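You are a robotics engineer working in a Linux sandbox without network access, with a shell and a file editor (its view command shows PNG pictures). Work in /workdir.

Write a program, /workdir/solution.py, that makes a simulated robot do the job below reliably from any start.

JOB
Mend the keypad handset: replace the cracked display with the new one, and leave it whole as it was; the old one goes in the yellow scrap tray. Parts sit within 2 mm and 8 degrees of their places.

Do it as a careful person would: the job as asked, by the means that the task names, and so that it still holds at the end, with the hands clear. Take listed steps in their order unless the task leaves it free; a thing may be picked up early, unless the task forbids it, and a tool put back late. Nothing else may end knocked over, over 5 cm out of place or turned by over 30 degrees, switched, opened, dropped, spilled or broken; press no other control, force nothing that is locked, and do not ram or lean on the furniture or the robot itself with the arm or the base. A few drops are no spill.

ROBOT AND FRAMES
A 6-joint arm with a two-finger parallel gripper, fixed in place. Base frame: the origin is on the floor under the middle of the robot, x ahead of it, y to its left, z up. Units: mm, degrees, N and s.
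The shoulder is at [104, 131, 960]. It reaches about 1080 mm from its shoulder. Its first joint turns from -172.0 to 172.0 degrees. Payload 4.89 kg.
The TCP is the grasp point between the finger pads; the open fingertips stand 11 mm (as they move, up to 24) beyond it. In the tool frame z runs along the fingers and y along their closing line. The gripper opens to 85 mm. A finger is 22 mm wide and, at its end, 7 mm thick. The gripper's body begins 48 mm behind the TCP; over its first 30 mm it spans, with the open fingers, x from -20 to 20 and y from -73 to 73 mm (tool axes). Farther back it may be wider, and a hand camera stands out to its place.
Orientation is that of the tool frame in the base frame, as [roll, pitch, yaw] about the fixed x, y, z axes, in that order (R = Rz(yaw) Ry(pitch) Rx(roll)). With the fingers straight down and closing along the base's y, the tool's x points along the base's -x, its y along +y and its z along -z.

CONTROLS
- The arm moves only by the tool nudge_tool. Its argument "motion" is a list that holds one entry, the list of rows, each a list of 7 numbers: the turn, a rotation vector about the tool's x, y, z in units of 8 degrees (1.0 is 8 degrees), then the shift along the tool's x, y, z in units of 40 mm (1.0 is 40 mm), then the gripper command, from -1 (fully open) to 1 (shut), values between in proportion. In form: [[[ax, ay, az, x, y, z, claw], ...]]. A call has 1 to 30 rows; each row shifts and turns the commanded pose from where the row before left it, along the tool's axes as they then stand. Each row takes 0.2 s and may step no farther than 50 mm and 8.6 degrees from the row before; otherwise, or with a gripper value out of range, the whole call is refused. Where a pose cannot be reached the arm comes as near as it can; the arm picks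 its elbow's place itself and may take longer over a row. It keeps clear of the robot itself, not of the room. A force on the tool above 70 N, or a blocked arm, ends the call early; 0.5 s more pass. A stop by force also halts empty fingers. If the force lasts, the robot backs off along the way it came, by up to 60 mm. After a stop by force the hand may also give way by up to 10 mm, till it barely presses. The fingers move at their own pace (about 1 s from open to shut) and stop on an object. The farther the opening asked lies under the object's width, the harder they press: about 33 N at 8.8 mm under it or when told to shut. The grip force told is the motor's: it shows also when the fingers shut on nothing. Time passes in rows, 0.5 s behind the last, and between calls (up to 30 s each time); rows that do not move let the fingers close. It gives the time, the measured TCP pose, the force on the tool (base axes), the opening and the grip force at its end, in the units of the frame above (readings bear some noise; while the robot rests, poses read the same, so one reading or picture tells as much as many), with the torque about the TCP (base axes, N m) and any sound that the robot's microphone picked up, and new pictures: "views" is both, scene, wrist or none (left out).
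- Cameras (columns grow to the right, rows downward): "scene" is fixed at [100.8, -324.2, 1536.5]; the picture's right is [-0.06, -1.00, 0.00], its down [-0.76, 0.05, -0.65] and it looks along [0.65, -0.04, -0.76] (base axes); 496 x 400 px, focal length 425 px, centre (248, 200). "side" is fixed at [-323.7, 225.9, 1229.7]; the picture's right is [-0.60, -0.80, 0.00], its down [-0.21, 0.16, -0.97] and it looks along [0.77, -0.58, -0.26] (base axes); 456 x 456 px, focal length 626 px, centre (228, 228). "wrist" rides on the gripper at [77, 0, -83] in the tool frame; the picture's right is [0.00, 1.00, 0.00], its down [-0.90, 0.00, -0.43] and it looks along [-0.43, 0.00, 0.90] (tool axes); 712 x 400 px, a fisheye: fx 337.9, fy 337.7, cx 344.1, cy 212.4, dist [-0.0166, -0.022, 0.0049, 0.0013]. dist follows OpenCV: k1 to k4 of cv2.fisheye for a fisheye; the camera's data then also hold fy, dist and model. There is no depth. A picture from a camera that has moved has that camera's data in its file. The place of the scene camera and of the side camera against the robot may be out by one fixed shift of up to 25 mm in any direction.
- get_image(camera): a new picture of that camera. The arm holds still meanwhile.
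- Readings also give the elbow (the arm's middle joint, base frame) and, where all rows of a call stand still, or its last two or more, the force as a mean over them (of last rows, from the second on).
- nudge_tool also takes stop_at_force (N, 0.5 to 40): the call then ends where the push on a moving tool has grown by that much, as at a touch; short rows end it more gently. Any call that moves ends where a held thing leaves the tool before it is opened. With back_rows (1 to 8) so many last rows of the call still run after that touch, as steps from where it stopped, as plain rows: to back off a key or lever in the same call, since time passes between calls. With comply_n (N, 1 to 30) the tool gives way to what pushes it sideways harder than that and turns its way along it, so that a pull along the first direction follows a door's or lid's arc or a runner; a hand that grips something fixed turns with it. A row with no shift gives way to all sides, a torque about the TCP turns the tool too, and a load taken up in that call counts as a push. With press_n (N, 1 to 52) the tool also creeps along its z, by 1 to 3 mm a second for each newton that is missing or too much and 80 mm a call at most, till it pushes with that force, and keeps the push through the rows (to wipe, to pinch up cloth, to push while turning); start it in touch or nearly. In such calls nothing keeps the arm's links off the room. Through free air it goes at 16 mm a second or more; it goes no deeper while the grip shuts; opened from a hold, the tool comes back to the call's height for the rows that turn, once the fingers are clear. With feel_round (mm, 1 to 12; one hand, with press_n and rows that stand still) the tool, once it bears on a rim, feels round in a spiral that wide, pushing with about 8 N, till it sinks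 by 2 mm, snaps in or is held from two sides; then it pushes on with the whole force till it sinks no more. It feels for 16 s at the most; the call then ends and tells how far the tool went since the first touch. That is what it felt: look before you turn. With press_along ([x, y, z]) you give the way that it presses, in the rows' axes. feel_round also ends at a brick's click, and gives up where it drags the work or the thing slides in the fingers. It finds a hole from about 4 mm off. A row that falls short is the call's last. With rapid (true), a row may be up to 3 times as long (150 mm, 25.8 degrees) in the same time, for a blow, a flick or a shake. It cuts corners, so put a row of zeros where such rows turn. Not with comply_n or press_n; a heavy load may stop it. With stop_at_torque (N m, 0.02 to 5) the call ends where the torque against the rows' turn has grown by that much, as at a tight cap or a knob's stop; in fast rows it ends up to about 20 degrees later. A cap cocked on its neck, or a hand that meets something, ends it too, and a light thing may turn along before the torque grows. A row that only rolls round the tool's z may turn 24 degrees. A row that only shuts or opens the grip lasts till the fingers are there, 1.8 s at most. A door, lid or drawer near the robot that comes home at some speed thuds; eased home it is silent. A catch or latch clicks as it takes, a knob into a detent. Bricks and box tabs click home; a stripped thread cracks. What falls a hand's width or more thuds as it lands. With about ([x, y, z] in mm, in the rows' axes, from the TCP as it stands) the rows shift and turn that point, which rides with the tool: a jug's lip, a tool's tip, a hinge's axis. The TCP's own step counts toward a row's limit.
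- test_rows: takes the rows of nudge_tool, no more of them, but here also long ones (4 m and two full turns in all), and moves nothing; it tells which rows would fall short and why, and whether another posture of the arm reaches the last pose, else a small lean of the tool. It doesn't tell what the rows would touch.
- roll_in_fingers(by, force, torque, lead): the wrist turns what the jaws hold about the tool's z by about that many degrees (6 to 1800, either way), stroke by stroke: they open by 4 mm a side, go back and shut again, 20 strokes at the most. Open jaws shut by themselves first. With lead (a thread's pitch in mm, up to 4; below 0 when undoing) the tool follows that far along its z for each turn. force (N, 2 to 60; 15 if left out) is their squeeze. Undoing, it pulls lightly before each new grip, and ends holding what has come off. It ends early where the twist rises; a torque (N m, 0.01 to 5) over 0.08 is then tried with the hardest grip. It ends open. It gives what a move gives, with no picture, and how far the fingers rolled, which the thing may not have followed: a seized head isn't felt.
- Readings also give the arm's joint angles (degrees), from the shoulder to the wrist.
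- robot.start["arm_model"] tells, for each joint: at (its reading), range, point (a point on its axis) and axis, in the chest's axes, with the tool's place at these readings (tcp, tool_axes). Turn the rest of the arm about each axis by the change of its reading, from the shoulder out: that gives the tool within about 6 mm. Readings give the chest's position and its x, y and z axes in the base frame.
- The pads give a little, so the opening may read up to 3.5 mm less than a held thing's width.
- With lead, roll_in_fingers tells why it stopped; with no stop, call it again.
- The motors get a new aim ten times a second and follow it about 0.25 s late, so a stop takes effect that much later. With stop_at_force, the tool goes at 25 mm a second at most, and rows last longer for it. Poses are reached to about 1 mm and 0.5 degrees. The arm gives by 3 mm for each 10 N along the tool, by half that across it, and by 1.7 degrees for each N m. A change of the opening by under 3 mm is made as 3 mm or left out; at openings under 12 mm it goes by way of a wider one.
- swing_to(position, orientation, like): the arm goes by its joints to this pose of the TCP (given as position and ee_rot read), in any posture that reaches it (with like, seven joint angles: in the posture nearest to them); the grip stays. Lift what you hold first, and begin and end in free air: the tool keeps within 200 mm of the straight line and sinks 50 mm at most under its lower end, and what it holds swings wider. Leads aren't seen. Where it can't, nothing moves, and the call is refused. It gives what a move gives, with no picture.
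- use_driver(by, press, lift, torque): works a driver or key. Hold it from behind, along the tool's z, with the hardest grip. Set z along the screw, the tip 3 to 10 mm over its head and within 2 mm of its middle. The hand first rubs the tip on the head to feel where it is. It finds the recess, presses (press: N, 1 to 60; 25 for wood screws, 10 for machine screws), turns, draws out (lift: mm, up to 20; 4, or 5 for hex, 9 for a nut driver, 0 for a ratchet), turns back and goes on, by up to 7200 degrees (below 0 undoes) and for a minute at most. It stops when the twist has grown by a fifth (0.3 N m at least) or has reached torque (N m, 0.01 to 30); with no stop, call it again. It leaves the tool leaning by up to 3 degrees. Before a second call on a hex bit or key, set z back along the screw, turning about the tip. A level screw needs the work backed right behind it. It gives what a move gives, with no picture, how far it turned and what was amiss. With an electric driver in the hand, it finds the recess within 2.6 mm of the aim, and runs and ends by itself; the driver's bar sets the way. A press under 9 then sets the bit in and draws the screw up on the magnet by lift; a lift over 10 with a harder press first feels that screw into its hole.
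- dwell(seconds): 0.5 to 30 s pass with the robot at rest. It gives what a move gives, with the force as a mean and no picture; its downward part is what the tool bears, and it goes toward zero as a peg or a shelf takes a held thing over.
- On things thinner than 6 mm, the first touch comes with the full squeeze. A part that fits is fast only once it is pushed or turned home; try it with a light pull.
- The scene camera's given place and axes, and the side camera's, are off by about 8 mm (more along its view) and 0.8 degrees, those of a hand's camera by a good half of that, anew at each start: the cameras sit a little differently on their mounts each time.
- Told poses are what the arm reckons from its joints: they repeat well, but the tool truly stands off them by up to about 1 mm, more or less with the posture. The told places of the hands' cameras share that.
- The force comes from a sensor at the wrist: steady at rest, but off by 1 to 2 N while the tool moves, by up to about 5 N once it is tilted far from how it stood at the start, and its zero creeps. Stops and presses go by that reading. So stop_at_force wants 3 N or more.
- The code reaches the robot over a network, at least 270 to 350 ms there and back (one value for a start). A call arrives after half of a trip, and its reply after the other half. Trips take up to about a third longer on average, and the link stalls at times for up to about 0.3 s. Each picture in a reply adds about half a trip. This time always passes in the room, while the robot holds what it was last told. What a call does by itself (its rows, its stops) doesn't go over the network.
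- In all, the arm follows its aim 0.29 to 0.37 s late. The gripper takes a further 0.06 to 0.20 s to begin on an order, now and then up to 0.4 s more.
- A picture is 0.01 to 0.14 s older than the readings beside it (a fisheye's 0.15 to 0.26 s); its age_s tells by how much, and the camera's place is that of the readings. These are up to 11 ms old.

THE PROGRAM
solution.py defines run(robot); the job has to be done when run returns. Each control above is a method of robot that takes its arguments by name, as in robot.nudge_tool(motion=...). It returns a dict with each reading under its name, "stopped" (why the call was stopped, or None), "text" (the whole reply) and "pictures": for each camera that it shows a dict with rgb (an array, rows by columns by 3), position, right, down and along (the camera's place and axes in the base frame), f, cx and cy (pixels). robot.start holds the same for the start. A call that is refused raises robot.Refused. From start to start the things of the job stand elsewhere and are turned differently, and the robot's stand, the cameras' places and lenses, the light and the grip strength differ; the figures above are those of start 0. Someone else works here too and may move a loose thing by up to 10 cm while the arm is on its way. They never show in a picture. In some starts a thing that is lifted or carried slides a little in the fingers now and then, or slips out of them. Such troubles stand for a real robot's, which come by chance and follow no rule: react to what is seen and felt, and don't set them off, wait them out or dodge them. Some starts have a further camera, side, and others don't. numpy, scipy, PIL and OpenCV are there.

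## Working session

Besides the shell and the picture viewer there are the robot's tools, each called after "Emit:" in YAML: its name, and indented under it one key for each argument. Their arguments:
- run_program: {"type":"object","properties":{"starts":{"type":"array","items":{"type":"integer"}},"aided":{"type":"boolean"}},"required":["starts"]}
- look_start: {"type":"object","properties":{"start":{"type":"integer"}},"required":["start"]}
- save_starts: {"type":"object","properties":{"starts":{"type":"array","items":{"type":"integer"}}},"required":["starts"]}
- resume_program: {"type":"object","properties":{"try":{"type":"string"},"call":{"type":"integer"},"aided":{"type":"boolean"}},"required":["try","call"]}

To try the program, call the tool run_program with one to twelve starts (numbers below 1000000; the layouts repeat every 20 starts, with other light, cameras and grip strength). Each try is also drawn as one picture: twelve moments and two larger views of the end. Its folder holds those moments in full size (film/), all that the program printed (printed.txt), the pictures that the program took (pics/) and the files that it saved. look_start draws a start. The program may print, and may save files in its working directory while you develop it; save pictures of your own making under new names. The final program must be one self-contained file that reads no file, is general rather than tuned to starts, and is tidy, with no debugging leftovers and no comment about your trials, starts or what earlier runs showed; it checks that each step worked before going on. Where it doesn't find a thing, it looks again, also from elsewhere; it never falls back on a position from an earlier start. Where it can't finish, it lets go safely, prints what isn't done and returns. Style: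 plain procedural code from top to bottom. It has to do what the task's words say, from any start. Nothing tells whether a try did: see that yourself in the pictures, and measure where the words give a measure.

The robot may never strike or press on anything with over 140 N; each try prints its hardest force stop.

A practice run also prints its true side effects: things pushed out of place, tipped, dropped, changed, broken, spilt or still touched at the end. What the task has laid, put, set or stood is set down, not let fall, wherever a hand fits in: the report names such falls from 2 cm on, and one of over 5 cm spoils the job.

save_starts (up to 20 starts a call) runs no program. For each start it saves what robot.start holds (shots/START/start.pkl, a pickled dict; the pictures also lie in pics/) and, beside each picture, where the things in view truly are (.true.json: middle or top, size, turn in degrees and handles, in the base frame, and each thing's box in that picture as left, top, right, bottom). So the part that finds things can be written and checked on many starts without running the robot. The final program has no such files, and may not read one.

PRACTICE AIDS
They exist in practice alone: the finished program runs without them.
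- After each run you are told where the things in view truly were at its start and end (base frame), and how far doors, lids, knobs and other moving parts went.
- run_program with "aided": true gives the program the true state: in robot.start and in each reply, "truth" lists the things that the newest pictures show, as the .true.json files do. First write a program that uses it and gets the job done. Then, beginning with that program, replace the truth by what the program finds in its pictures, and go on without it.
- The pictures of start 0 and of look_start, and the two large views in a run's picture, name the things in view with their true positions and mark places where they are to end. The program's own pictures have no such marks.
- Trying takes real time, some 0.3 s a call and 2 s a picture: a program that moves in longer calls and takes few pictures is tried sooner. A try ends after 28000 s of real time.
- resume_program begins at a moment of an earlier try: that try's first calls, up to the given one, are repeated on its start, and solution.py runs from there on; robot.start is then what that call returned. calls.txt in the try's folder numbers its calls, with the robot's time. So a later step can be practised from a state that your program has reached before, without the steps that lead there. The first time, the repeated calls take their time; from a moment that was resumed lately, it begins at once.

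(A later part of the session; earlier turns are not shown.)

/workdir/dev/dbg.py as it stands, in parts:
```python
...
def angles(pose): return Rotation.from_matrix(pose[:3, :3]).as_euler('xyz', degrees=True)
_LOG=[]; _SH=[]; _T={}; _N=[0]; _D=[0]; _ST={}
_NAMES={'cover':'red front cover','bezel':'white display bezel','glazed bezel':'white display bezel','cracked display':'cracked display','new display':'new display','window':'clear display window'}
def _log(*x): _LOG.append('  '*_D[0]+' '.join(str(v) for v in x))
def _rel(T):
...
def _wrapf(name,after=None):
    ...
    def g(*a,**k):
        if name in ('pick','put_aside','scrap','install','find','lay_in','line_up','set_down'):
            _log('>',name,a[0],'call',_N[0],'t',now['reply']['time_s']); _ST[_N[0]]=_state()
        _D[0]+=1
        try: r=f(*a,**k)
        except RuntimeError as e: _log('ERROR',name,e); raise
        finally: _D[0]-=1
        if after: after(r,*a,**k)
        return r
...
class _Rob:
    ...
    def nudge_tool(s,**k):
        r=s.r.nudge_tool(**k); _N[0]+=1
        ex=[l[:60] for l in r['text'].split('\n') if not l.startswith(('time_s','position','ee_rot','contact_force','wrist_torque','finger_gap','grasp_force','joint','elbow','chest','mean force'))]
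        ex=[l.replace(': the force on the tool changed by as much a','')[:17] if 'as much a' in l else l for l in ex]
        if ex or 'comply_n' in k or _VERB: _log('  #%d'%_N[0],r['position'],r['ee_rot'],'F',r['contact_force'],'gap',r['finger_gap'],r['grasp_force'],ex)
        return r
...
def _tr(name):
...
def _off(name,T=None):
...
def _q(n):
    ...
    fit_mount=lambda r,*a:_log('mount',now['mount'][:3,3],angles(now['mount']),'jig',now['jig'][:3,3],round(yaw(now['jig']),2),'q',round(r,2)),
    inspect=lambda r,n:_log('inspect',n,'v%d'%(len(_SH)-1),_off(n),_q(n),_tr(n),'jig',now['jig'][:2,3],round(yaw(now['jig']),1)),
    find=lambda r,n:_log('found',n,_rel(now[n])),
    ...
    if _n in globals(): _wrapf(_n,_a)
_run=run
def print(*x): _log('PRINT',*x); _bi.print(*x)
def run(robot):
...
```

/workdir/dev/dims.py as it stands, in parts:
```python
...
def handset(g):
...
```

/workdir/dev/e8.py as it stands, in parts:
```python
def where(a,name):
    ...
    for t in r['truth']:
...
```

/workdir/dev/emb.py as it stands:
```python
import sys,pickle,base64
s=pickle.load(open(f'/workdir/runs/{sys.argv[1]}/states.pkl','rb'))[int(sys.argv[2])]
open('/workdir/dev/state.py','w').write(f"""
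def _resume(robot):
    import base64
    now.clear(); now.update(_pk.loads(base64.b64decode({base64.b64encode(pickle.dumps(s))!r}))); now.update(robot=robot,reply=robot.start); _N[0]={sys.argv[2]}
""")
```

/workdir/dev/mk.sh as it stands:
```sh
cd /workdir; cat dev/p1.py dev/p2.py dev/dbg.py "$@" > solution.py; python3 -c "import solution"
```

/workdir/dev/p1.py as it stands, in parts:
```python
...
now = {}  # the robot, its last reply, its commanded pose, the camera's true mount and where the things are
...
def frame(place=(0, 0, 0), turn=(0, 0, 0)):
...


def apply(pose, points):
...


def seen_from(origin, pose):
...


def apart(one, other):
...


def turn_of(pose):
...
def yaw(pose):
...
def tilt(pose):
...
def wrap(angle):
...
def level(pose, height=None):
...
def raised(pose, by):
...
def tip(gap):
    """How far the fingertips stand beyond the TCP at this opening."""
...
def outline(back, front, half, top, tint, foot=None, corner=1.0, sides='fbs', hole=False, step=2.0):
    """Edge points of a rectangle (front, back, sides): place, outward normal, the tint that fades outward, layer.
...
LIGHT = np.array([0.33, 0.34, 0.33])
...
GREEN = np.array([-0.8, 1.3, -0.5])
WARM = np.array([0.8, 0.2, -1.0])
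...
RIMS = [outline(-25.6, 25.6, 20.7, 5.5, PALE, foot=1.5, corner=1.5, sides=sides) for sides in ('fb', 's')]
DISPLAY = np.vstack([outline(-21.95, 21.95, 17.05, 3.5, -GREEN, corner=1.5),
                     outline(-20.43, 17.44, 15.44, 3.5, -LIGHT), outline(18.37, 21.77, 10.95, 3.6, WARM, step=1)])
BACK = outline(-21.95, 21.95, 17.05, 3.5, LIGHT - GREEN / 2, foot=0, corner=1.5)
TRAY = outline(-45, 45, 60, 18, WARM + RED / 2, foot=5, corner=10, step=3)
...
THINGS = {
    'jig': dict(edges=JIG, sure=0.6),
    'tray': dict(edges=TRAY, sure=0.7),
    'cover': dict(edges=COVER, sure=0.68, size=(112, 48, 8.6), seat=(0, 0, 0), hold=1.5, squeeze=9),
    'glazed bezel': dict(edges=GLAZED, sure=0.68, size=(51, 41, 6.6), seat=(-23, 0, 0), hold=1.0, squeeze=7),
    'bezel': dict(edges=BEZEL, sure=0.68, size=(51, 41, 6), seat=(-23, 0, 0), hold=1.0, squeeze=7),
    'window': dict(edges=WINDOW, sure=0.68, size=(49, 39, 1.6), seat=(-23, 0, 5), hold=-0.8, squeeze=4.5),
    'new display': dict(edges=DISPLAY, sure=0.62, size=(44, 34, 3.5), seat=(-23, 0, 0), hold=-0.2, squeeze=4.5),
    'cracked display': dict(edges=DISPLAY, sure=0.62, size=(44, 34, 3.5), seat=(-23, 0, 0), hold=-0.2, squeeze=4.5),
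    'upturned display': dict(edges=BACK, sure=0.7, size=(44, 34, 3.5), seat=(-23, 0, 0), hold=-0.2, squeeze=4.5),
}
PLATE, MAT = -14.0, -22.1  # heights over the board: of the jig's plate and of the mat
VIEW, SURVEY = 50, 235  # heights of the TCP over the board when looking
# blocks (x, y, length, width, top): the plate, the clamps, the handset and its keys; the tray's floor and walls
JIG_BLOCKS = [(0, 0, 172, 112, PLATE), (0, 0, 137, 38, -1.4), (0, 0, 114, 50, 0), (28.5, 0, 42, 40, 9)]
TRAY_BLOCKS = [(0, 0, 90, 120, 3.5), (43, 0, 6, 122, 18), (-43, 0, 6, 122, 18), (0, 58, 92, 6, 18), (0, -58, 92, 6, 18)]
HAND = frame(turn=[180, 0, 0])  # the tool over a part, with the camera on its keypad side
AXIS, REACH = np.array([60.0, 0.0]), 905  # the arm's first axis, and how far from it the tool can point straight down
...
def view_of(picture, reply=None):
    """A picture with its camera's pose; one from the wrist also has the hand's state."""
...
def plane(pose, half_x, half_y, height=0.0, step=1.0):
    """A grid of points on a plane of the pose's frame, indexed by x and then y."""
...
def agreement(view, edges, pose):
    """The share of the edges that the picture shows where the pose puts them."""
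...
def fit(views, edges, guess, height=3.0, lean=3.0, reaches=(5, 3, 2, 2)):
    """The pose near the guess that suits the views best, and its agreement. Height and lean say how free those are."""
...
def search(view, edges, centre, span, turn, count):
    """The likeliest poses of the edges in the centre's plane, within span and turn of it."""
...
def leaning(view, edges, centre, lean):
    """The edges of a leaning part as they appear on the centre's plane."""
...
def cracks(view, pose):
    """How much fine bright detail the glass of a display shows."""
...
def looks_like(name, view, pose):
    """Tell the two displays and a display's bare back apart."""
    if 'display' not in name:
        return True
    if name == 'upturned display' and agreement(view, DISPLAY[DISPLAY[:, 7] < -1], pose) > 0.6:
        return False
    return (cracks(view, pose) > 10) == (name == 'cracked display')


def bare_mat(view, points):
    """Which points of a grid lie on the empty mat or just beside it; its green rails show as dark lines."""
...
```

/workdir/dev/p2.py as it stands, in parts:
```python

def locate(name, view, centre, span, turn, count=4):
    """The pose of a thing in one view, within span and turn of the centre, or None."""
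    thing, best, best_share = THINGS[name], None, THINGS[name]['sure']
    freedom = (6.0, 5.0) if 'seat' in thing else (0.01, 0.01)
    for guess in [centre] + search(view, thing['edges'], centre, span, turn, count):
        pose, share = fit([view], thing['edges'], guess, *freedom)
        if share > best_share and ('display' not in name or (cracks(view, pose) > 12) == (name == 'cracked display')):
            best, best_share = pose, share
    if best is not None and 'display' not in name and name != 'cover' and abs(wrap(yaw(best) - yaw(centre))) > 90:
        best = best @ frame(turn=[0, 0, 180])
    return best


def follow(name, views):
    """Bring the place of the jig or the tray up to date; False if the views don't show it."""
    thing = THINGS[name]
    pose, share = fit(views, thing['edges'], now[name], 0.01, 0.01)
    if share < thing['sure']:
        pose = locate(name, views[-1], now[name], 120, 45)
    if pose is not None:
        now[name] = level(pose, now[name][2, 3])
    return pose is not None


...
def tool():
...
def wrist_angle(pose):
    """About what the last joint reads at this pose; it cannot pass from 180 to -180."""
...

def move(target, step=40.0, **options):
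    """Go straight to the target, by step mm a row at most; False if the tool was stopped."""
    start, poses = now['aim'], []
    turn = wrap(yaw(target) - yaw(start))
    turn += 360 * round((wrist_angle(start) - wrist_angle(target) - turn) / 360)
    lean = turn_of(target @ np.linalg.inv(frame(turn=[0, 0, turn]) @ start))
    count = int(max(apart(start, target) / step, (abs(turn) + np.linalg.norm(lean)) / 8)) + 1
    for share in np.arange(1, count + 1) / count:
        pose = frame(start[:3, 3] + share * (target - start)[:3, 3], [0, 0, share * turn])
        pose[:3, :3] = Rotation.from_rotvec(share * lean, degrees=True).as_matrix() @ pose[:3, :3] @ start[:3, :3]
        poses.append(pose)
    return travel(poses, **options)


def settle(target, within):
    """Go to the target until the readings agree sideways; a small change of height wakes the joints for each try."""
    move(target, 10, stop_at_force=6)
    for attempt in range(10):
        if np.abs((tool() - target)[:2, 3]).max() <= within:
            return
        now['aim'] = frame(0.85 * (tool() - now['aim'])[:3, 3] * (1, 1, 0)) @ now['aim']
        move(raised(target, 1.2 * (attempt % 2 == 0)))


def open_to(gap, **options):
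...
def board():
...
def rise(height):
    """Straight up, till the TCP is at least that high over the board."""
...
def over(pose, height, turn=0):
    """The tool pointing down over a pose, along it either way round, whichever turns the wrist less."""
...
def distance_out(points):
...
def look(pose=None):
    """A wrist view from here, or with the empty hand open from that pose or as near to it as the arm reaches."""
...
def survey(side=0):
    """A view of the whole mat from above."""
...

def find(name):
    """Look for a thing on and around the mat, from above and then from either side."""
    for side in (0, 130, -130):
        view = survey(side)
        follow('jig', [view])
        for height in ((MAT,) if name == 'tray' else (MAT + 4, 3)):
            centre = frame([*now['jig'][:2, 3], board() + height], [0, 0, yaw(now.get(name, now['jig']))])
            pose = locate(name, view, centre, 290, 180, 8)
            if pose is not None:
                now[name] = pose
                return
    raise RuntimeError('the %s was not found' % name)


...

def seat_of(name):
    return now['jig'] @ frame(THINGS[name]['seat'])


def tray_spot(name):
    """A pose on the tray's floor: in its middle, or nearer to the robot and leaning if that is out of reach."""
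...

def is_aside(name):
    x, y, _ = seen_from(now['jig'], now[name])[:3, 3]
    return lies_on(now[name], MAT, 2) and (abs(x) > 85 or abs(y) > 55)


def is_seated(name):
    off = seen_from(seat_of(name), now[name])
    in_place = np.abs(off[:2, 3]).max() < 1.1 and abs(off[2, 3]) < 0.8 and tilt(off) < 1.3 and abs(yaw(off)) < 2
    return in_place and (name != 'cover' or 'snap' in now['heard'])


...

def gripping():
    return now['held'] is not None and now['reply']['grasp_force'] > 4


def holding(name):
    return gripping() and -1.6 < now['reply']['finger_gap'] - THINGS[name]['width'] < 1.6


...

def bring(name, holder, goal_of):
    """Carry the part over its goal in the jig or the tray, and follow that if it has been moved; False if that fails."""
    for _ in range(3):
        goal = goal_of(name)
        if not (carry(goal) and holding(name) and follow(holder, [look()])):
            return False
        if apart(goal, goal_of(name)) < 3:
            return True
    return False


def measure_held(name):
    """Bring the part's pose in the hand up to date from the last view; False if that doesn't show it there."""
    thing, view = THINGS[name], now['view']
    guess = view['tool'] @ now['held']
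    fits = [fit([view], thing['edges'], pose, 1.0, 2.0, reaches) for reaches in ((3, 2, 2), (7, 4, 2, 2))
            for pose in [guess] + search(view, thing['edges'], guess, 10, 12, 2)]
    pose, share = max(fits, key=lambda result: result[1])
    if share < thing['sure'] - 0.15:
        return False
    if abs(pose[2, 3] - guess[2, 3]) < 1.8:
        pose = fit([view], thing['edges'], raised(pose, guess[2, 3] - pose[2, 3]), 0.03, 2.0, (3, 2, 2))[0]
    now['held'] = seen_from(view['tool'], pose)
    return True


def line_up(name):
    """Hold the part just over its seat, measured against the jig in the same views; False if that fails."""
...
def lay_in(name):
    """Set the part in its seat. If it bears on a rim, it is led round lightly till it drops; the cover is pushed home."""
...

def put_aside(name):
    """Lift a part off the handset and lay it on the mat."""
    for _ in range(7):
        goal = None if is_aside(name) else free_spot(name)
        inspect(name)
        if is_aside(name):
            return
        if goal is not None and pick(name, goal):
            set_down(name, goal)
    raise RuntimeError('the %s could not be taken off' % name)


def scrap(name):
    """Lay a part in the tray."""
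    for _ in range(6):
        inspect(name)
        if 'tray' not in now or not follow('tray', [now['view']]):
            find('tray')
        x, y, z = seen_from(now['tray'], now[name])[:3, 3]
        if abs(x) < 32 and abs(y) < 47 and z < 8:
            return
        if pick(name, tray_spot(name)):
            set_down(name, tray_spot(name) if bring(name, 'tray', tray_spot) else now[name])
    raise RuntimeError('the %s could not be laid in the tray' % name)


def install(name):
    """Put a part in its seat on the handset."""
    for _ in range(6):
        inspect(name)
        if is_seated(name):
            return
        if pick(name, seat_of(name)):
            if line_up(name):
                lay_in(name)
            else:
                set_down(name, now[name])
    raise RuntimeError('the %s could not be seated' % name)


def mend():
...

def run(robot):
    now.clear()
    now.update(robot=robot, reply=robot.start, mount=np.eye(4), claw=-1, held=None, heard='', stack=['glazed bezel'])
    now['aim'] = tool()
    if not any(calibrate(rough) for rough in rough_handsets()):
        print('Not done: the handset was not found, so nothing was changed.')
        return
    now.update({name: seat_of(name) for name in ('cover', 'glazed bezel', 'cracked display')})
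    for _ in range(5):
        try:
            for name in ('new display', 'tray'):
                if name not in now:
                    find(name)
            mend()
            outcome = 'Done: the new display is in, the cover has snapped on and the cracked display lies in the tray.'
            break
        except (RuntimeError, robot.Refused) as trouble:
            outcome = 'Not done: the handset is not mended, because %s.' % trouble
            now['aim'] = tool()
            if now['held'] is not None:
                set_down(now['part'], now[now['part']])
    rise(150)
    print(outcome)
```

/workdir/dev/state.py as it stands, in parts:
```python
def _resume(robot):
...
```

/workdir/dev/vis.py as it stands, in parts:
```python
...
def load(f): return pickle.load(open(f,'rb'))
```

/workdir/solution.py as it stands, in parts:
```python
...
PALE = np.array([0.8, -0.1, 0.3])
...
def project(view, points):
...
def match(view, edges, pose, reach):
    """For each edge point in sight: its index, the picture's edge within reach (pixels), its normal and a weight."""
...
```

```bash
cd /workdir && python3 - <<'E'
s=open('dev/p1.py').read()
s=s.replace('''DISPLAY = np.vstack([outline(-21.95, 21.95, 17.05, 3.5, -GREEN, corner=1.5),
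                     outline(-20.43, 17.44, 15.44, 3.5, -LIGHT), outline(18.37, 21.77, 10.95, 3.6, WARM, step=1)])
''','''FACE = np.vstack([outline(-20.43, 17.44, 15.44, 3.5, -LIGHT), outline(18.37, 21.77, 10.95, 3.6, WARM, step=1)])
DISPLAY = np.vstack([outline(-21.95, 21.95, 17.05, 3.5, -GREEN, corner=1.5), FACE])
''').replace("agreement(view, DISPLAY[DISPLAY[:, 7] < -1], pose) > 0.6","agreement(view, FACE, pose) > 0.3")
open('dev/p1.py','w').write(s)

s=open('dev/p2.py').read()
def between(a,b,new):
    global s
    i=s.index(a); j=s.index(b,i); s=s[:i]+new+s[j:]
between('def locate(','def follow(','''def locate(name, view, centre, span, turn, count=4, leans=((0, 0),)):
    """The pose of a thing in one view, within span and turn of the centre and at about one of the leans, or None."""
    thing, best, best_share = THINGS[name], None, THINGS[name]['sure']
    guesses = [centre]
    for lean in [frame(turn=[*lean, 0]) for lean in leans]:
        edges = leaning(view, thing['edges'], level(centre), lean) if tilt(lean) else thing['edges']
        guesses += [pose @ lean for pose in search(view, edges, level(centre), span, turn, count)]
    for guess in guesses:
        pose, share = fit([view], thing['edges'], guess, *FREEDOM.get(name, (6.0, 5.0)))
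        if share > best_share and looks_like(name, view, pose):
            best, best_share = pose, share
    if best is not None and name not in ONE_WAY and abs(wrap(yaw(best) - yaw(centre))) > 90:
        best = best @ frame(turn=[0, 0, 180])
    return best


''')
s=s.replace("pose, share = fit(views, thing['edges'], now[name], 0.01, 0.01)","pose, share = fit(views, thing['edges'], now[name], *FREEDOM[name])")
between('def move(','def settle(','''def path(start, target, step):
    """Poses along the straight way, at most step mm and 8 degrees apart, turning the way that the wrist can."""
    turn = wrap(yaw(target) - yaw(start))
    turn += 360 * round((wrist_angle(start) - wrist_angle(target) - turn) / 360)
    lean = turn_of(target @ np.linalg.inv(frame(turn=[0, 0, turn]) @ start))
    count = int(max(apart(start, target) / step, (abs(turn) + np.linalg.norm(lean)) / 8)) + 1
    poses = []
    for share in np.arange(1, count + 1) / count:
        pose = frame(start[:3, 3] + share * (target - start)[:3, 3], [0, 0, share * turn])
        pose[:3, :3] = Rotation.from_rotvec(share * lean, degrees=True).as_matrix() @ pose[:3, :3] @ start[:3, :3]
        poses.append(pose)
    return poses


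def move(target, step=40.0, **options):
    return travel(path(now['aim'], target, step), **options)


''')
between('def find(name):','def seat_of(','''def sightings(name):
    """Poses of what looks like the thing on and around the mat, seen from above and then from either side."""
    for side in (0, 130, -130):
        view = survey(side)
        follow('jig', [view])
        for height in ((MAT,) if name == 'tray' else (MAT + 4, 3)):
            centre = frame([*now['jig'][:2, 3], board() + height], [0, 0, yaw(now.get(name, now['jig']))])
            pose = locate(name, view, centre, 290, 180, 8)
            if pose is not None and MAT - 15 < pose[2, 3] - board() < 25:
                yield level(pose, board() + MAT) if name == 'tray' else pose


def find(name):
    for now[name] in sightings(name):
        return
    raise RuntimeError('the %s was not found' % name)


def lies_on(pose, height, within=1.2):
    return abs(pose[2, 3] - board() - height) < within and tilt(pose) < 2


def measure(name, guess):
    """Measure where a part lies, flat or leaning, from two close views of the guess; False if they don't show it."""
    thing, views = THINGS[name], [look(over(guess, VIEW, turn)) for turn in (60, 0)]
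    if apart(now['jig'], guess) < 70:
        follow('jig', views)
    fits = []
    for span, count, leans in ((25, 4, [(0, 0)]), (60, 2, LEANS)):
        poses = [locate(name, view, guess, span, 25, count, leans) for view in views]
        fits += [fit(views, thing['edges'], pose, 5, 5, (8, 5, 3, 2, 2)) for pose in poses if pose is not None]
        pose, share = max(fits, key=lambda result: result[1], default=(None, 0))
        if share > thing['sure'] and tilt(pose) < 8:
            break
    if share < thing['sure'] - 0.08:
        return False
    now[name] = level(pose, board() + MAT) if lies_on(pose, MAT) else pose
    if name == 'glazed bezel' and min(max(agreement(view, rim, pose) for view in views) for rim in RIMS) < 0.25:
        now.update(stack=['bezel', 'window'], bezel=pose, window=pose @ frame([0, 0, 5]))
        raise RuntimeError('the window has left the bezel')
    return True


def inspect(name):
    """Measure a part where it was last, or else wherever it is sighted."""
    if not measure(name, now[name]) and not any(measure(name, guess) for guess in sightings(name)):
        raise RuntimeError('the %s was not found' % name)


def other_parts(name):
    return [other for other in ['cover', *now['stack'], 'new display', now['old']] if other != name]


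def ground(points, name):
    """How high the things of the job, without this part, reach at these points."""
    blocks = [(now[thing] @ frame([x, y, 0]), size) for thing, layout in (('jig', JIG_BLOCKS), ('tray', TRAY_BLOCKS))
              for x, y, *size in layout]
    blocks += [(now[other], THINGS[other]['size']) for other in other_parts(name)] + now['bumps']
    heights = np.full(points.shape[:-1], board() + MAT)
    for pose, (length, width, top) in blocks:
        x, y, _ = np.moveaxis(np.abs(apply(np.linalg.inv(level(pose)), points)), -1, 0)
        heights = np.where((x < length / 2) & (y < width / 2), np.maximum(heights, pose[2, 3] + top), heights)
    return heights


def free_spot(name):
    """A pose on the bare mat with room for the part and the fingers, near the jig and rather beside it than in front."""
    view = survey()
    follow('jig', [view])
    follow('tray', [view])
    points = plane(now['jig'], 280, 280, MAT)
    free = bare_mat(view, points)
    for other in other_parts(name):
        x, y, _ = np.moveaxis(np.abs(apply(np.linalg.inv(now[other]), points)), -1, 0)
        free &= (x > 14) | (y > THINGS[other]['size'][1] / 2 + 14)
    length, width = THINGS[name]['size'][0] / 2, THINGS[name]['size'][1] / 2
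    for margin in (7, 4, 2):
        x, y = np.abs(np.mgrid[-70:71, -70:71]) - margin
        room = (x <= length) & (y <= width) | (x <= 11) & (y <= width + 15) | (y <= 11) & (x <= min(length, 28) + 12)
        spots = []
        for turn, shape in ((0, room), (90, room.T)):
            fits = cv2.erode(free, shape.astype(np.uint8), borderValue=0).astype(bool) & (distance_out(points) < REACH)
            ways = np.linalg.norm(apply(np.linalg.inv(now['jig']), points[fits]) * (2, 1, 0), axis=1) + turn
            spots += [(way, turn, *place) for way, place in zip(ways, points[fits])]
        if spots:
            _, turn, *place = min(spots)
            ways = [frame(place, [0, 0, yaw(now['jig']) + way]) for way in (turn, -turn)]
            return min(ways, key=lambda way: abs(wrist_angle(way @ HAND)))
    raise RuntimeError('the mat has no room for the ' + name)


''')
between('def is_aside(','def is_seated(','''def is_aside(name):
    return lies_on(now[name], MAT, 2) and plain_grip(name) is not None


''')
between('def gripping():','def bring(','''def fingertips(hand, gap):
    """Points on the ends of both fingers."""
    return np.array([plane(hand @ frame([0, side * (gap / 2 + 4.5), 0]), 12, 3, tip(gap), 2) for side in (1, -1)])


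def grip_at(name, turn=0, shift=0.0, upright=False):
    """A grip across the part or (turned by 90) along it, shifted from its middle, square to it or as upright as can be.

    Gives by how much its surroundings keep the fingers too high, the tool's pose, the width gripped, and the pose
    that a flat part would have in that grip.
    """
    thing, pose = THINGS[name], now[name] if tilt(now[name]) > 3 else level(now[name])
    length, width = thing['size'][:2] if turn == 0 else thing['size'][1::-1]
    pose = pose @ frame([0, 0, 0], [0, 0, turn]) @ frame([shift * length, 0, 0])
    pitch = np.arctan2(pose[2, 0], pose[2, 2]) * upright
    pose = pose @ frame(turn=[0, np.degrees(pitch), 0])
    hand = pose @ frame([0, 0, thing['hold'] + tip(width)]) @ HAND
    tips = np.concatenate([fingertips(hand, width), fingertips(hand, width + 9)])
    blocked = max(0.0, (ground(tips, name) - tips[..., 2]).max() - 0.9)
    part = pose @ frame([-shift * length, 0, -(0.5 + abs(shift)) * length * abs(np.sin(pitch))], [0, 0, -turn])
    return blocked, raised(hand, blocked), width, part


def plain_grip(name):
    """The grip that a part can be seated from, if it lies nearly flat with room at its sides."""
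    grip = grip_at(name)
    return grip if tilt(now[name]) < 10 and grip[0] < 0.6 else None


def any_grip(name):
    """The best grip on a part that has fallen awkwardly."""
    ways = [(turn, shift) for turn in ((0,) if name == 'cover' else (0, 90)) for shift in np.arange(-0.3, 0.31, 0.1)]
    grips = [grip_at(name, turn, shift, upright=True) for turn, shift in ways]
    costs = [grip[0] + tilt(grip[1]) / 15 + 2 * abs(shift) for grip, (_, shift) in zip(grips, ways)]
    return grips[np.argmin(costs)]


def gripping():
    return now['held'] is not None and now['reply']['grasp_force'] > 4


def holding():
    return gripping() and abs(now['reply']['finger_gap'] - now['width']) < 1.6


def hold_at(pose):
    """The tool's pose that puts the held part at this pose."""
    return pose @ np.linalg.inv(now['held'])


def let_go(name):
    if now['held'] is not None:
        pose = tool() @ now['held']
        now[name] = level(pose, pose[2, 3] if gripping() else ground(pose[:3, 3], name))
    now['held'] = None
    open_to(now['width'] + 9)
    move(now['aim'] @ frame([0, 0, -12]), 4)
    rise(VIEW)


def pick(name, goal):
    """Grip the part and lift it a little; False if the hand holds nothing then."""
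    if is_seated(name):
        now[name] = level(now[name], seat_of(name)[2, 3])
    _, hand, now['width'], part = plain_grip(name) or any_grip(name)
    hands = [hand, hand @ frame(turn=[0, 0, 180])]
    target = min(hands, key=lambda way: max(abs(wrist_angle(way)), abs(wrist_angle(goal @ seen_from(part, way))))
                 + 1000 * (way[2, 0] < -0.3))
    move(raised(target @ frame([0, 0, -11]), board() + VIEW - 11 - target[2, 3]))
    open_to(now['width'] + 9)
    for _ in range(2):
        settle(target @ frame([0, 0, -11]), 0.5)
        move(target, 1.5, stop_at_force=4)
        short = -seen_from(target, tool())[2, 3]
        if short < 1.0:
            break
    if short < min(2.5, THINGS[name]['size'][2]):
        open_to(now['width'] - THINGS[name]['squeeze'], comply_n=2)
        now.update(held=seen_from(tool(), part), part=name, bumps=[])
        move(raised(now['aim'], 5), 1.5)
    else:
        now['bumps'] += [(frame(end.mean((0, 1)), [0, 0, yaw(target)]), (16, 5, 0))
                         for end in fingertips(tool(), now['width'] + 9)]
    if not gripping():
        let_go(name)
    return gripping()


def clearance(name, hand):
    """By how much the hand has to rise at this pose to pass just over everything, the rails on the mat included."""
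    length, width, _ = THINGS[name]['size']
    points = np.concatenate([plane(hand @ now['held'], length / 2 + 4, width / 2 + 4, step=2).reshape(-1, 3),
                             fingertips(hand, now['width']).reshape(-1, 3)])
    return (np.maximum(ground(points, name), board() + MAT + 8) - points[:, 2]).max() + 5


def carry(name, goal):
    """Take the held part over the goal, low enough to survive a slip; False if it is lost on the way.

    It leaves and enters the handset from the side.
    """
    if not gripping():
        return False
    ends = [seen_from(now['jig'], pose)[:2, 3] for pose in (now['aim'] @ now['held'], goal)]
    inner, outer = sorted(ends, key=lambda end: abs(end[1]))
    stops = [goal]
    if abs(inner[1]) < 20 and abs(inner[0]) < 40 and abs(outer[1]) > 60:
        stops.insert(0, now['jig'] @ frame([inner[0], 60 * np.sign(outer[1]), 0]))
    hands = [now['aim']]
    for stop in stops:
        hands += path(hands[-1], hold_at(stop), 12)
    needs = np.array([hand[2, 3] + clearance(name, hand) for hand in hands])
    index = np.arange(len(hands))
    hands = [raised(hand, (needs - 6 * np.maximum(abs(index - i) - 1, 0)).max() - hand[2, 3]) for i, hand in enumerate(hands)]
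    return move(hands[0], 4) and travel(hands[1:]) and gripping()


def set_down(name, goal):
    """Carry the part to the goal, lower it till it bears, and let go."""
    carry(name, goal)
    if gripping():
        move(raised(now['aim'], board() + MAT - 15 - (now['aim'] @ now['held'])[2, 3]), 1.2, stop_at_force=4)
    let_go(name)


''')
s=s.replace("carry(goal) and holding(name)","carry(name, goal) and holding()").replace("holding(name)","holding()")
between('def put_aside(','def run(','''def put_aside(name):
    """Lay a part flat on the mat, with room at its sides."""
    for _ in range(8):
        goal = None if is_aside(name) else free_spot(name)
        inspect(name)
        if is_aside(name):
            return
        if goal is not None and pick(name, goal):
            set_down(name, goal)
    raise RuntimeError('the %s could not be laid aside' % name)


def scrap():
    """Lay the cracked display in the tray, whichever way up it is."""
    for _ in range(8):
        try:
            inspect(now['old'])
        except RuntimeError:
            other = 'upturned display' if now['old'] == 'cracked display' else 'cracked display'
            now.update({'old': other, other: now[now['old']]})
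            inspect(other)
        name = now['old']
        if not follow('tray', [now['view']]):
            find('tray')
        x, y, z = seen_from(now['tray'], now[name])[:3, 3]
        if abs(x) < 32 and abs(y) < 47 and z < 7:
            return
        if pick(name, tray_spot(name)):
            set_down(name, tray_spot(name) if bring(name, 'tray', tray_spot) else now[name])
    raise RuntimeError('the cracked display could not be laid in the tray')


def install(name):
    """Put a part in its seat on the handset."""
    for _ in range(7):
        inspect(name)
        if is_seated(name):
            return
        if plain_grip(name) is None:
            put_aside(name)
        if pick(name, seat_of(name)):
            if line_up(name):
                lay_in(name)
            else:
                set_down(name, now[name])
    raise RuntimeError('the %s could not be seated' % name)


def mend():
    """Each step first looks whether it is needed, so the whole can be run again after a mishap."""
    for name in ['cover'] + now['stack'][::-1]:
        put_aside(name)
    scrap()
    for name in ['new display'] + now['stack']:
        install(name)
    now.update({'stack': ['glazed bezel'], 'glazed bezel': seat_of('glazed bezel')})
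    install('cover')


''')
s=s.replace("""    now.update(robot=robot, reply=robot.start, mount=np.eye(4), claw=-1, held=None, heard='', stack=['glazed bezel'])
""","""    now.update(robot=robot, reply=robot.start, mount=np.eye(4), claw=-1, held=None, heard='', bumps=[],
               stack=['glazed bezel'], old='cracked display')
""")
open('dev/p2.py','w').write(s)
s=open('dev/p1.py').read()
s=s.replace("PLATE, MAT =","""ONE_WAY = ('cover', 'new display', 'cracked display')  # the others look the same when turned half round
FREEDOM = {'jig': (0.01, 0.01), 'tray': (2.0, 0.01)}  # how far their height and lean may give in a fit
LEANS = [(0, 0)] + [(a * x, a * y) for a in (20, 40) for x, y in ((1, 0), (-1, 0), (0, 1), (0, -1))]
PLATE, MAT =""")
open('dev/p1.py','w').write(s)

s=open('dev/dbg.py').read()
s=s.replace("_log('>',name,a[0],","_log('>',name,a[0] if a else '',")
s=s.replace("inspect=lambda r,n:_log('inspect',n,'v%d'%(len(_SH)-1),_off(n),_q(n),_tr(n),'jig',now['jig'][:2,3],round(yaw(now['jig']),1)),",
 "measure=lambda r,n,g:_log('measure',n,'v%d'%(len(_SH)-1),*((_off(n),_q(n),_tr(n),'jig',now['jig'][:2,3],round(yaw(now['jig']),1)) if r else ('NOT SEEN at',_rel(g),_tr(n)))),inspect=None,any_grip=lambda r,n:_log('any grip: blocked %.1f width %d'%(r[0],r[2]),_rel(r[1]@HAND)),")
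s=s.replace("'window':'clear display window'","'window':'clear display window','upturned display':'cracked display'")
s=s.replace("ex=[l.replace(': the force on the tool changed by as much a','')[:17] if 'as much a' in l else l for l in ex]","ex=[l[:17] if 'the force on the tool ch' in l else l for l in ex]")
s=s.replace("_run=run\n","""_DROP=[0.0,np.random.default_rng(0),False]
_travel,_carry=travel,carry
def travel(poses,**k):
    if _DROP[2] and len(poses)>5 and not k and _DROP[1].random()<_DROP[0]:
        i=int(_DROP[1].integers(1,len(poses)-1)); _DROP[2]=False; _travel(poses[:i]); c=now['claw']
        _log('SIMULATED DROP at',_rel(tool()@now['held'])); open_to(now['width']+6); now['claw']=c; _travel([now['aim']]); _travel(poses[i:i+3]); return False
    return _travel(poses,**k)
def carry(*a):
    _DROP[2]=True
    try: return _carry(*a)
    finally: _DROP[2]=False
_run=run
""")
open('dev/dbg.py','w').write(s)
E
sh dev/mk.sh && cat > dev/t6.py <<'E'
import sys; sys.path.insert(0,'/workdir')
import solution as s; from solution import *; import pickle,time
S=pickle.load(open('/workdir/runs/018_start2/shots.pkl','rb'))
def setup(i):
    now.update(S[i]['now']); now.update(bumps=[],old='cracked display'); return view_of(S[i]['pic'],S[i])
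for i in (43,47,48,49):
  v=setup(i)
  for n in ('upturned display','cracked display','new display'):
    t=time.time(); T=locate(n,v,now['jig']@frame([0,0,MAT+4]),290,180,8); print(i,n,None if T is None else (s._rel(T),round(agreement(v,THINGS[n]['edges'],T),2),round(agreement(v,FACE,T),2),round(cracks(v,T))),round(time.time()-t,1))
V=[setup(41),setup(42)]; it=iter(V); s.look=lambda p:next(it); s._SH+=[S[41],S[42]]
t=time.time(); print(measure('upturned display',now['jig']@frame([70,-110,MAT])),time.time()-t); print(s._LOG[-1])
now['upturned display']=frame([759,-519,743],[0,0,93]); now['old']='upturned display'
print(plain_grip('upturned display')); any_grip('upturned display'); print(s._LOG[-1])
E
python3 dev/t6.py
```

```text
43 upturned display ('[ 53.26 -74.18 -24.49] [0.17 1.1  3.08]', np.float64(1.0), np.float64(0.01), 2) 1.3
43 cracked display None 3.0
43 new display ('[ 55.23 109.96 -13.72] [-2.34  0.35  3.37]', np.float64(0.86), np.float64(0.96), 2) 3.1
47 upturned display ('[ 53.31 -74.44 -24.58] [1.16 0.32 2.66]', np.float64(1.0), np.float64(0.07), 1) 1.2
47 cracked display None 3.0
47 new display ('[ 55.54 109.53 -13.09] [-2.69  0.23  3.12]', np.float64(0.88), np.float64(0.95), 2) 3.0
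48 upturned display ('[ 53.61 -74.54 -21.36] [-0.95 -3.02  3.05]', np.float64(1.0), np.float64(0.0), 1) 1.3
48 cracked display ('[  2.04   3.63 -26.93] [ -1.17   4.48 179.24]', np.float64(0.63), np.float64(0.86), 26) 3.0
48 new display ('[ 55.   109.51 -15.17] [-1.07  1.36  3.7 ]', np.float64(0.94), np.float64(0.96), 2) 3.0
49 upturned display ('[ 53.53 -76.76 -26.47] [4.91 0.63 1.75]', np.float64(1.0), np.float64(0.03), 2) 1.3
49 cracked display None 3.0
49 new display ('[ 55.79 110.56 -14.42] [2.59 0.52 3.09]', np.float64(0.94), np.float64(0.94), 2) 3.0
True 2.218672752380371
PRINT True 2.218672752380371
None
any grip: blocked 0.0 width 44 [ 53.93 -74.25  -0.81] [-0.    0.   93.01]
```

```bash
cd /workdir && cat > dev/dr.py <<'E'
import sys; sys.path.insert(0,'/workdir')
import solution as s; from solution import *; import pickle,time
def draw(v,items,s=4,r=(85,85),gain=1.5):
    im=cv2.resize(np.clip(v['rgb'][:,:,::-1]*gain,0,255).astype(np.uint8),None,fx=s,fy=s,interpolation=cv2.INTER_CUBIC)
    for M,T in items:
        i,q,n,w=match(v,M,T,1); uv=project(v,apply(T,M[i,:3]))
        for p,k in zip(uv,w): cv2.circle(im,(int((p[0]+.5)*s),int((p[1]+.5)*s)),2,(0,255,255) if k>0.4 else (255,0,255),-1)
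    c=project(v,items[0][1][:3,3]); return cv2.getRectSubPix(im,(2*r[0]*s,2*r[1]*s),(c[0]*s,c[1]*s))[::-1,::-1]
_C={}
def load(run,i):
    if run not in _C:
        import glob; _C[run]=pickle.load(open(glob.glob(f'/workdir/runs/{run}*/shots.pkl')[0],'rb'))
    S=_C[run]; now.update(bumps=[],old='cracked display'); now.update(S[i]['now']); return view_of(S[i]['pic'],S[i])
def show(ims,c):
    while len(ims)%c: ims.append(ims[0]*0)
    cv2.imwrite('/workdir/pics/m.png',np.vstack([np.hstack(ims[i:i+c]) for i in range(0,len(ims),c)]))
E
cat > dev/t6.py <<'E'
from dr import *
ims=[]
for run,idx in (('018_start2',(27,28)),('014_start7',(22,23)),('014_start7',(37,38))):
    V=[load(run,i) for i in idx]; T,q=fit(V,DISPLAY,seat_of('new display'),5,5)
    for v in V:
        ims.append(draw(v,[(DISPLAY,T)],3,(75,75),2))
        print(run,[round(agreement(v,outline(-21.95,21.95,17.05,3.5,t,foot=f,corner=1.5),T),2) for t in (-GREEN,PALE,LIGHT-GREEN/2,PALE-GREEN/2,LIGHT) for f in (None,0)],round(agreement(v,FACE,T),2))
show(ims,3)
E
cd dev && python3 t6.py
```

```text
018_start2 [np.float64(0.45), np.float64(0.44), np.float64(0.95), np.float64(0.66), np.float64(0.95), np.float64(0.66), np.float64(0.97), np.float64(0.67), np.float64(0.94), np.float64(0.65)] 0.94
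018_start2 [np.float64(0.49), np.float64(0.38), np.float64(0.67), np.float64(0.61), np.float64(0.68), np.float64(0.61), np.float64(0.74), np.float64(0.66), np.float64(0.62), np.float64(0.56)] 0.75
014_start7 [np.float64(0.58), np.float64(0.51), np.float64(1.0), np.float64(0.69), np.float64(1.0), np.float64(0.69), np.float64(1.0), np.float64(0.69), np.float64(1.0), np.float64(0.69)] 0.99
014_start7 [np.float64(0.57), np.float64(0.46), np.float64(0.79), np.float64(0.65), np.float64(0.8), np.float64(0.66), np.float64(0.83), np.float64(0.69), np.float64(0.73), np.float64(0.59)] 0.81
014_start7 [np.float64(0.52), np.float64(0.55), np.float64(0.99), np.float64(0.69), np.float64(0.99), np.float64(0.69), np.float64(0.99), np.float64(0.69), np.float64(0.99), np.float64(0.69)] 0.99
014_start7 [np.float64(0.6), np.float64(0.47), np.float64(0.89), np.float64(0.68), np.float64(0.89), np.float64(0.69), np.float64(0.92), np.float64(0.71), np.float64(0.83), np.float64(0.64)] 0.86
```

View /workdir/pics/m.png

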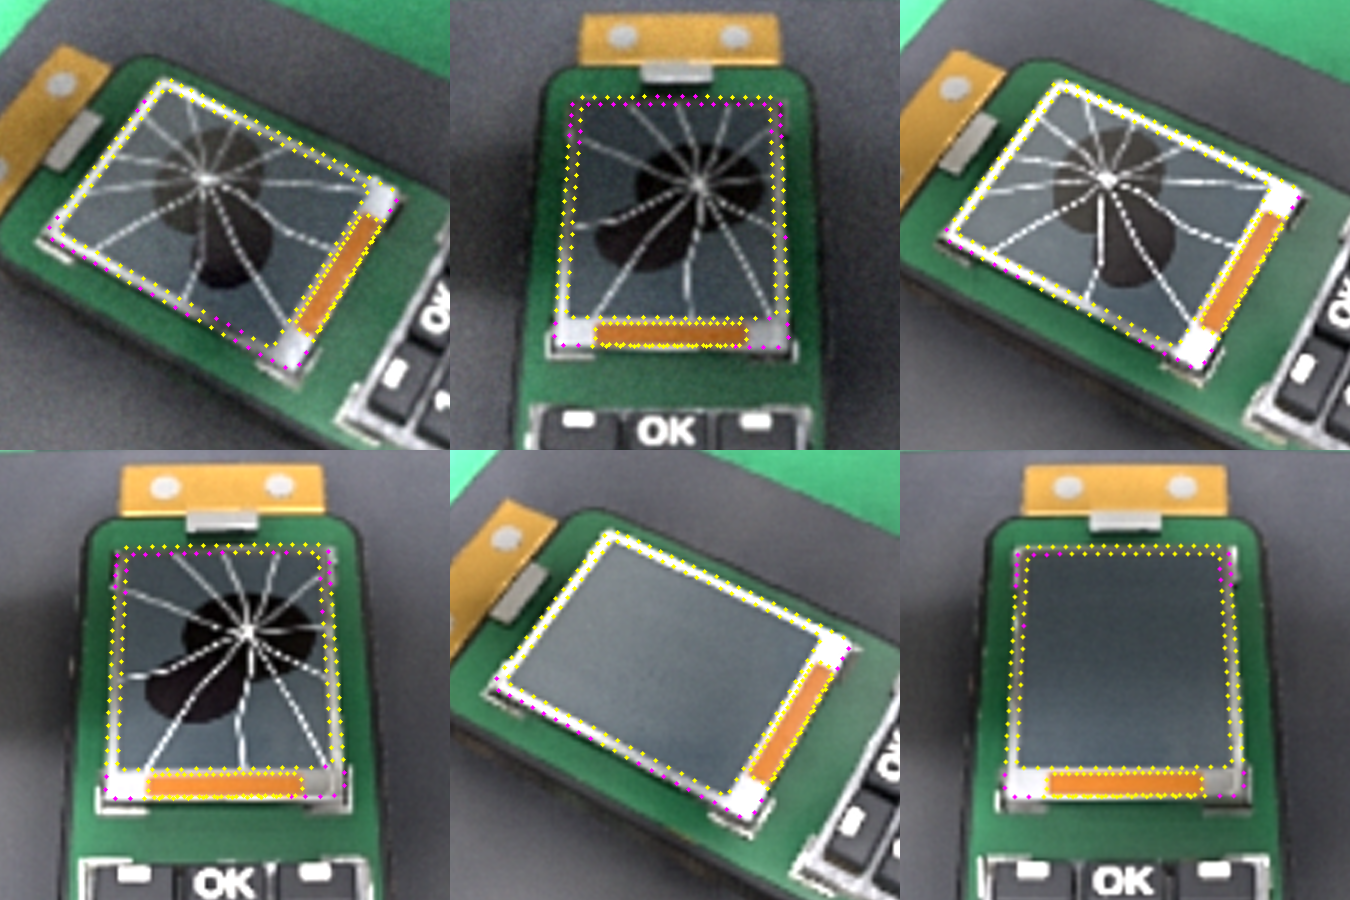

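```bash
cd /workdir/dev && cat > t6.py <<'E'
from dr import *
for tag,t in (('-G',-GREEN),('P-G/2',PALE-GREEN/2),('P-G',PALE/2-GREEN)):
    M=np.vstack([outline(-21.95,21.95,17.05,3.5,t,corner=1.5),FACE]); print(tag)
    for run,idx,p in (('018_start2',(27,28),(-23,0,0)),('018_start2',(30,31),(-23,0,0)),('014_start7',(22,23),(-23,0,0)),('014_start7',(37,38),(-23,0,0)),('014_start7',(33,34),(54.5,109.6,-15.8)),('014_start7',(29,30),(75,-154,-18))):
        V=[load(run,i) for i in idx]; G=now['jig']@frame(p,[0,0,3*(p[1]>100)]); T,q=fit(V,M,G,5,5)
        print('  ',seen_from(G,T)[:3,3],s.angles(seen_from(G,T)),np.array([agreement(v,M,T) for v in V]),'single',np.array([seen_from(G,fit([v],M,G,1,2)[0])[:3,3] for v in V]).ravel())
    for run,i in (('018_start2',29),('018_start2',32),('014_start7',25),('014_start7',35),('014_start7',36)):
        v=load(run,i); G=v['tool']@frame([0,0,22.7],[180,0,0]); T,q=fit([v],M,G,1,2,(7,4,2,2)); print('   hand',seen_from(G,T)[:3,3],s.angles(seen_from(G,T)),round(q,2))
    out=[]
    for i in (43,47,48,49):
        v=load('018_start2',i); r=sorted(((round(q,2),seen_from(now['jig'],T)[:3,3].round()) for T,q in [fit([v],M,g,6,5) for g in search(v,M,now['jig']@frame([0,0,MAT+4]),290,180,8)]),key=lambda a:-a[0])
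        print('   survey',r[0][0],[ (float(a),list(map(int,b))) for a,b in r if np.hypot(b[0]-55,b[1]-110)>8][:2])
E
python3 t6.py
```

```text
-G
   [-0.14 -0.62 -0.33] [ 0.37  0.3  -0.  ] [0.74 0.64] single [-0.03 -0.84  0.14  0.38 -0.63  0.39]
   [-0.09  0.22 -0.4 ] [0.35 0.55 0.01] [0.73 0.66] single [ 0.11 -0.12  0.26  0.44  0.31  0.62]
   [-0.3   0.16 -0.24] [0.22 0.39 0.06] [0.82 0.72] single [-0.22 -0.06  0.2   0.26  0.14  0.43]
   [-0.75 -0.44 -0.21] [-0.11  0.21  0.32] [0.8  0.75] single [-0.61 -0.69  0.06 -0.33 -0.26  0.72]
   [ 0.02  0.05 -0.  ] [0.23 0.35 0.02] [0.98 0.95] single [ 0.16 -0.26  0.59  0.64  0.11  1.11]
   [-0.05 -0.08 -0.06] [ 0.19 -0.04 -0.36] [0.7  0.71] single [-0.01 -0.14  0.03 -0.24 -0.08  0.7 ]
   hand [-0.22  0.21 -0.23] [-0.22  1.76  0.09] 0.6
   hand [-0.51  0.32 -0.64] [ 0.36  1.91 -0.07] 0.58
   hand [ 0.07 -0.87  1.44] [0.05 2.31 0.83] 0.68
   hand [0.02 0.01 1.59] [ 2.05  0.1  -0.41] 0.69
   hand [0.33 0.24 1.58] [ 2.48  0.03 -0.41] 0.75
   survey 0.86 [(0.63, [-277, -30, -20]), (0.57, [-289, 93, -25])]
   survey 0.88 [(0.46, [49, -202, -18]), (0.46, [115, 92, 13])]
   survey 0.94 [(0.69, [-287, -14, -21]), (0.63, [2, 4, -27])]
   survey 0.94 [(0.58, [7, -7, -23]), (0.39, [75, 112, -13])]
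P-G/2
   [-0.16 -0.63 -0.29] [0.2  0.56 0.1 ] [0.95 0.76] single [-0.05 -0.83  0.13  0.19 -0.65  0.05]
   [-0.11  0.21 -0.39] [0.2  0.75 0.16] [0.96 0.77] single [ 0.05 -0.07  0.15  0.17  0.27  0.34]
   [-0.3   0.15 -0.26] [-0.17  0.46  0.08] [0.99 0.83] single [-0.27  0.08 -0.09  0.05  0.14  0.21]
   [-0.78 -0.43 -0.32] [-0.2   0.37  0.4 ] [0.99 0.88] single [-0.67 -0.57 -0.21 -0.55 -0.3   0.41]
   [ 0.    0.05 -0.02] [-0.08  0.45  0.08] [1.   0.95] single [ 0.09 -0.1   0.22  0.34  0.1   0.7 ]
   [-0.09 -0.08 -0.17] [-0.27  0.12 -0.34] [0.85 0.66] single [-0.16  0.09 -0.54 -0.55 -0.08  0.12]
   hand [ 2.15 -0.19  3.2 ] [-0.53 -0.42  0.43] 0.54
   hand [ 0.76 -0.11  1.19] [-1.32  0.78  1.13] 0.5
   hand [ 0.41 -0.31  1.95] [ 1.35  1.94 -0.64] 0.6
   hand [0.07 0.02 1.64] [ 1.8   0.14 -0.28] 0.76
   hand [0.08 0.23 1.32] [ 2.47  0.53 -0.36] 0.82
   survey 0.99 [(0.7, [9, 2, -16]), (0.59, [49, -202, -18])]
   survey 0.97 [(0.67, [11, 3, -13]), (0.66, [7, -3, -19])]
   survey 0.99 [(0.72, [13, -1, -5]), (0.64, [19, 10, -24])]
   survey 0.98 [(0.58, [50, -208, -19]), (0.43, [75, 112, -15])]
P-G
   [-0.15 -0.63 -0.3 ] [0.26 0.51 0.08] [0.94 0.75] single [-0.03 -0.87  0.21  0.28 -0.64  0.19]
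   [-0.11  0.21 -0.4 ] [0.29 0.77 0.14] [0.94 0.76] single [ 0.07 -0.11  0.23  0.27  0.28  0.42]
   [-0.3   0.15 -0.26] [-0.12  0.44  0.07] [0.99 0.83] single [-0.26  0.04 -0.02  0.13  0.14  0.28]
   [-0.79 -0.43 -0.32] [-0.15  0.37  0.4 ] [0.99 0.87] single [-0.67 -0.59 -0.18 -0.5  -0.3   0.48]
   [ 0.01  0.06 -0.04] [-0.02  0.36  0.05] [1.   0.97] single [ 0.1  -0.13  0.28  0.44  0.11  0.77]
   [-0.09 -0.09 -0.12] [-0.2   0.21 -0.31] [0.83 0.69] single [-0.12  0.02 -0.38 -0.42 -0.08  0.34]
   hand [0.53 0.07 0.82] [-0.93  1.29  0.67] 0.6
   hand [0.15 0.11 0.29] [-0.64  1.34  0.66] 0.57
   hand [-0.07 -0.54  1.29] [ 0.84  2.42 -0.08] 0.63
   hand [0.07 0.03 1.63] [ 1.9   0.14 -0.31] 0.75
   hand [0.12 0.23 1.34] [ 2.47  0.41 -0.37] 0.82
   survey 0.99 [(0.68, [6, 3, -22]), (0.65, [24, 4, -16])]
   survey 0.97 [(0.66, [4, 3, -28]), (0.59, [49, -202, -16])]
   survey 0.99 [(0.69, [13, -1, -4]), (0.56, [23, 1, -15])]
   survey 0.97 [(0.59, [50, -208, -19]), (0.42, [75, 112, -17])]
```

```bash
cd /workdir && python3 - <<'E'
s=open('dev/p1.py').read()
s=s.replace("outline(-21.95, 21.95, 17.05, 3.5, -GREEN, corner=1.5), FACE","outline(-21.95, 21.95, 17.05, 3.5, PALE / 2 - GREEN, corner=1.5), FACE").replace("sure=0.62, size=(44","sure=0.7, size=(44")
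open('dev/p1.py','w').write(s)
s=open('dev/p2.py').read()
s=s.replace("""        if share > best_share and looks_like(name, view, pose):
""","""        rests = name in FREEDOM or -9 < pose[2, 3] - ground(plane(pose, 6, 6, step=6), name).min() < 30
        if share > best_share and rests and looks_like(name, view, pose):
""")
s=s.replace("if pose is not None and MAT - 15 < pose[2, 3] - board() < 25:","if pose is not None:")
s=s.replace("if share < thing['sure'] - 0.08:","if share < thing['sure'] - 0.12:").replace("if share < thing['sure'] - 0.15:","if share < thing['sure'] - 0.18:")
s=s.replace("""    return [other for other in ['cover', *now['stack'], 'new display', now['old']] if other != name]""","""    return [other for other in ['cover', *now['stack'], 'new display', now['old']] if other != name and other in now]""")
s=s.replace("""    blocks = [(now[thing] @ frame([x, y, 0]), size) for thing, layout in (('jig', JIG_BLOCKS), ('tray', TRAY_BLOCKS))
              for x, y, *size in layout]
""","""    blocks = [(now[thing] @ frame([x, y, 0]), size) for thing in BLOCKS if thing in now for x, y, *size in BLOCKS[thing]]
""")
open('dev/p2.py','w').write(s)
s=open('dev/p1.py').read()
a=s.index('JIG_BLOCKS ='); b=s.index('HAND = frame')
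s=s[:a]+"""BLOCKS = {'jig': [(0, 0, 172, 112, PLATE), (0, 0, 137, 38, -1.4), (0, 0, 114, 50, 0), (28.5, 0, 42, 40, 9)],
          'tray': [(0, 0, 90, 120, 3.5), (43, 0, 6, 122, 18), (-43, 0, 6, 122, 18), (0, 58, 92, 6, 18), (0, -58, 92, 6, 18)]}
"""+s[b:]
open('dev/p1.py','w').write(s)
E
python3 dev/emb.py 018_start2 313; cat > dev/x4.py <<'E'
def _exp(robot):
    _resume(robot); now.update(bumps=[],old='cracked display'); now['tray']=level(now['tray'],board()+MAT)
    for _ in range(3):
        try: mend(); break
        except RuntimeError as e: print(e)
E
sh dev/mk.sh dev/state.py dev/x4.py; tail -3 runs/018_start2/calls.txt; head -3 runs/018_start2/calls.txt
```

```text
373 741.0 s get_image
374 749.8 s nudge_tool
375 750.1 s get_image
1 3.4 s nudge_tool
2 3.8 s get_image
3 7.4 s nudge_tool
```

Emit:
resume_program:
  try: "018_start2"
  call: 313
  aided: true

```text
start 2: the program ran to its end; ended at 1274 s after 401 calls; force stops 0; side effects: none; picture: runs/019_start2/film.png
truly, at the start (base frame, mm): rubber keypad middle [685.0, -544.0, 769.0], turned 180.0 degrees; new display middle [575.0, -518.0, 752.0], turned -177.0 degrees; white display bezel middle [685.0, -596.0, 768.0], turned 180.0 degrees; clear display window middle [685.0, -596.0, 771.0], turned 180.0 degrees; red front cover middle [685.0, -573.0, 769.0], turned 180.0 degrees; cracked display middle [685.0, -596.0, 767.0], turned 180.0 degrees; scrap top [840.0, -498.0, 747.0], turned 180.0 degrees
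truly, at the end (base frame, mm): rubber keypad middle [685.0, -545.0, 769.0], turned -180.0 degrees; new display middle [575.0, -518.0, 752.0], turned -177.0 degrees; white display bezel middle [686.0, -596.0, 768.0], turned 180.0 degrees; clear display window middle [509.0, -574.0, 744.0], turned -180.0 degrees; red front cover middle [614.0, -465.0, 747.0], turned -88.0 degrees; cracked display middle [685.0, -596.0, 767.0], turned -180.0 degrees; scrap top [840.0, -498.0, 747.0], turned 180.0 degrees; green parts mat middle [685.0, -563.0, 745.0], turned -180.0 degrees; clamped keypad handset middle [685.0, -573.0, 755.0], turned -180.0 degrees; yellow scrap tray middle [840.0, -498.0, 752.0], turned 180.0 degrees; keypad handset leaflet middle [651.0, -852.0, 873.0], turned 178.0 degrees; aluminium phone mould middle [685.0, -718.0, 473.0], turned -180.0 degrees
the cover could not be laid aside
the cover could not be laid aside
the cover could not be laid aside
```

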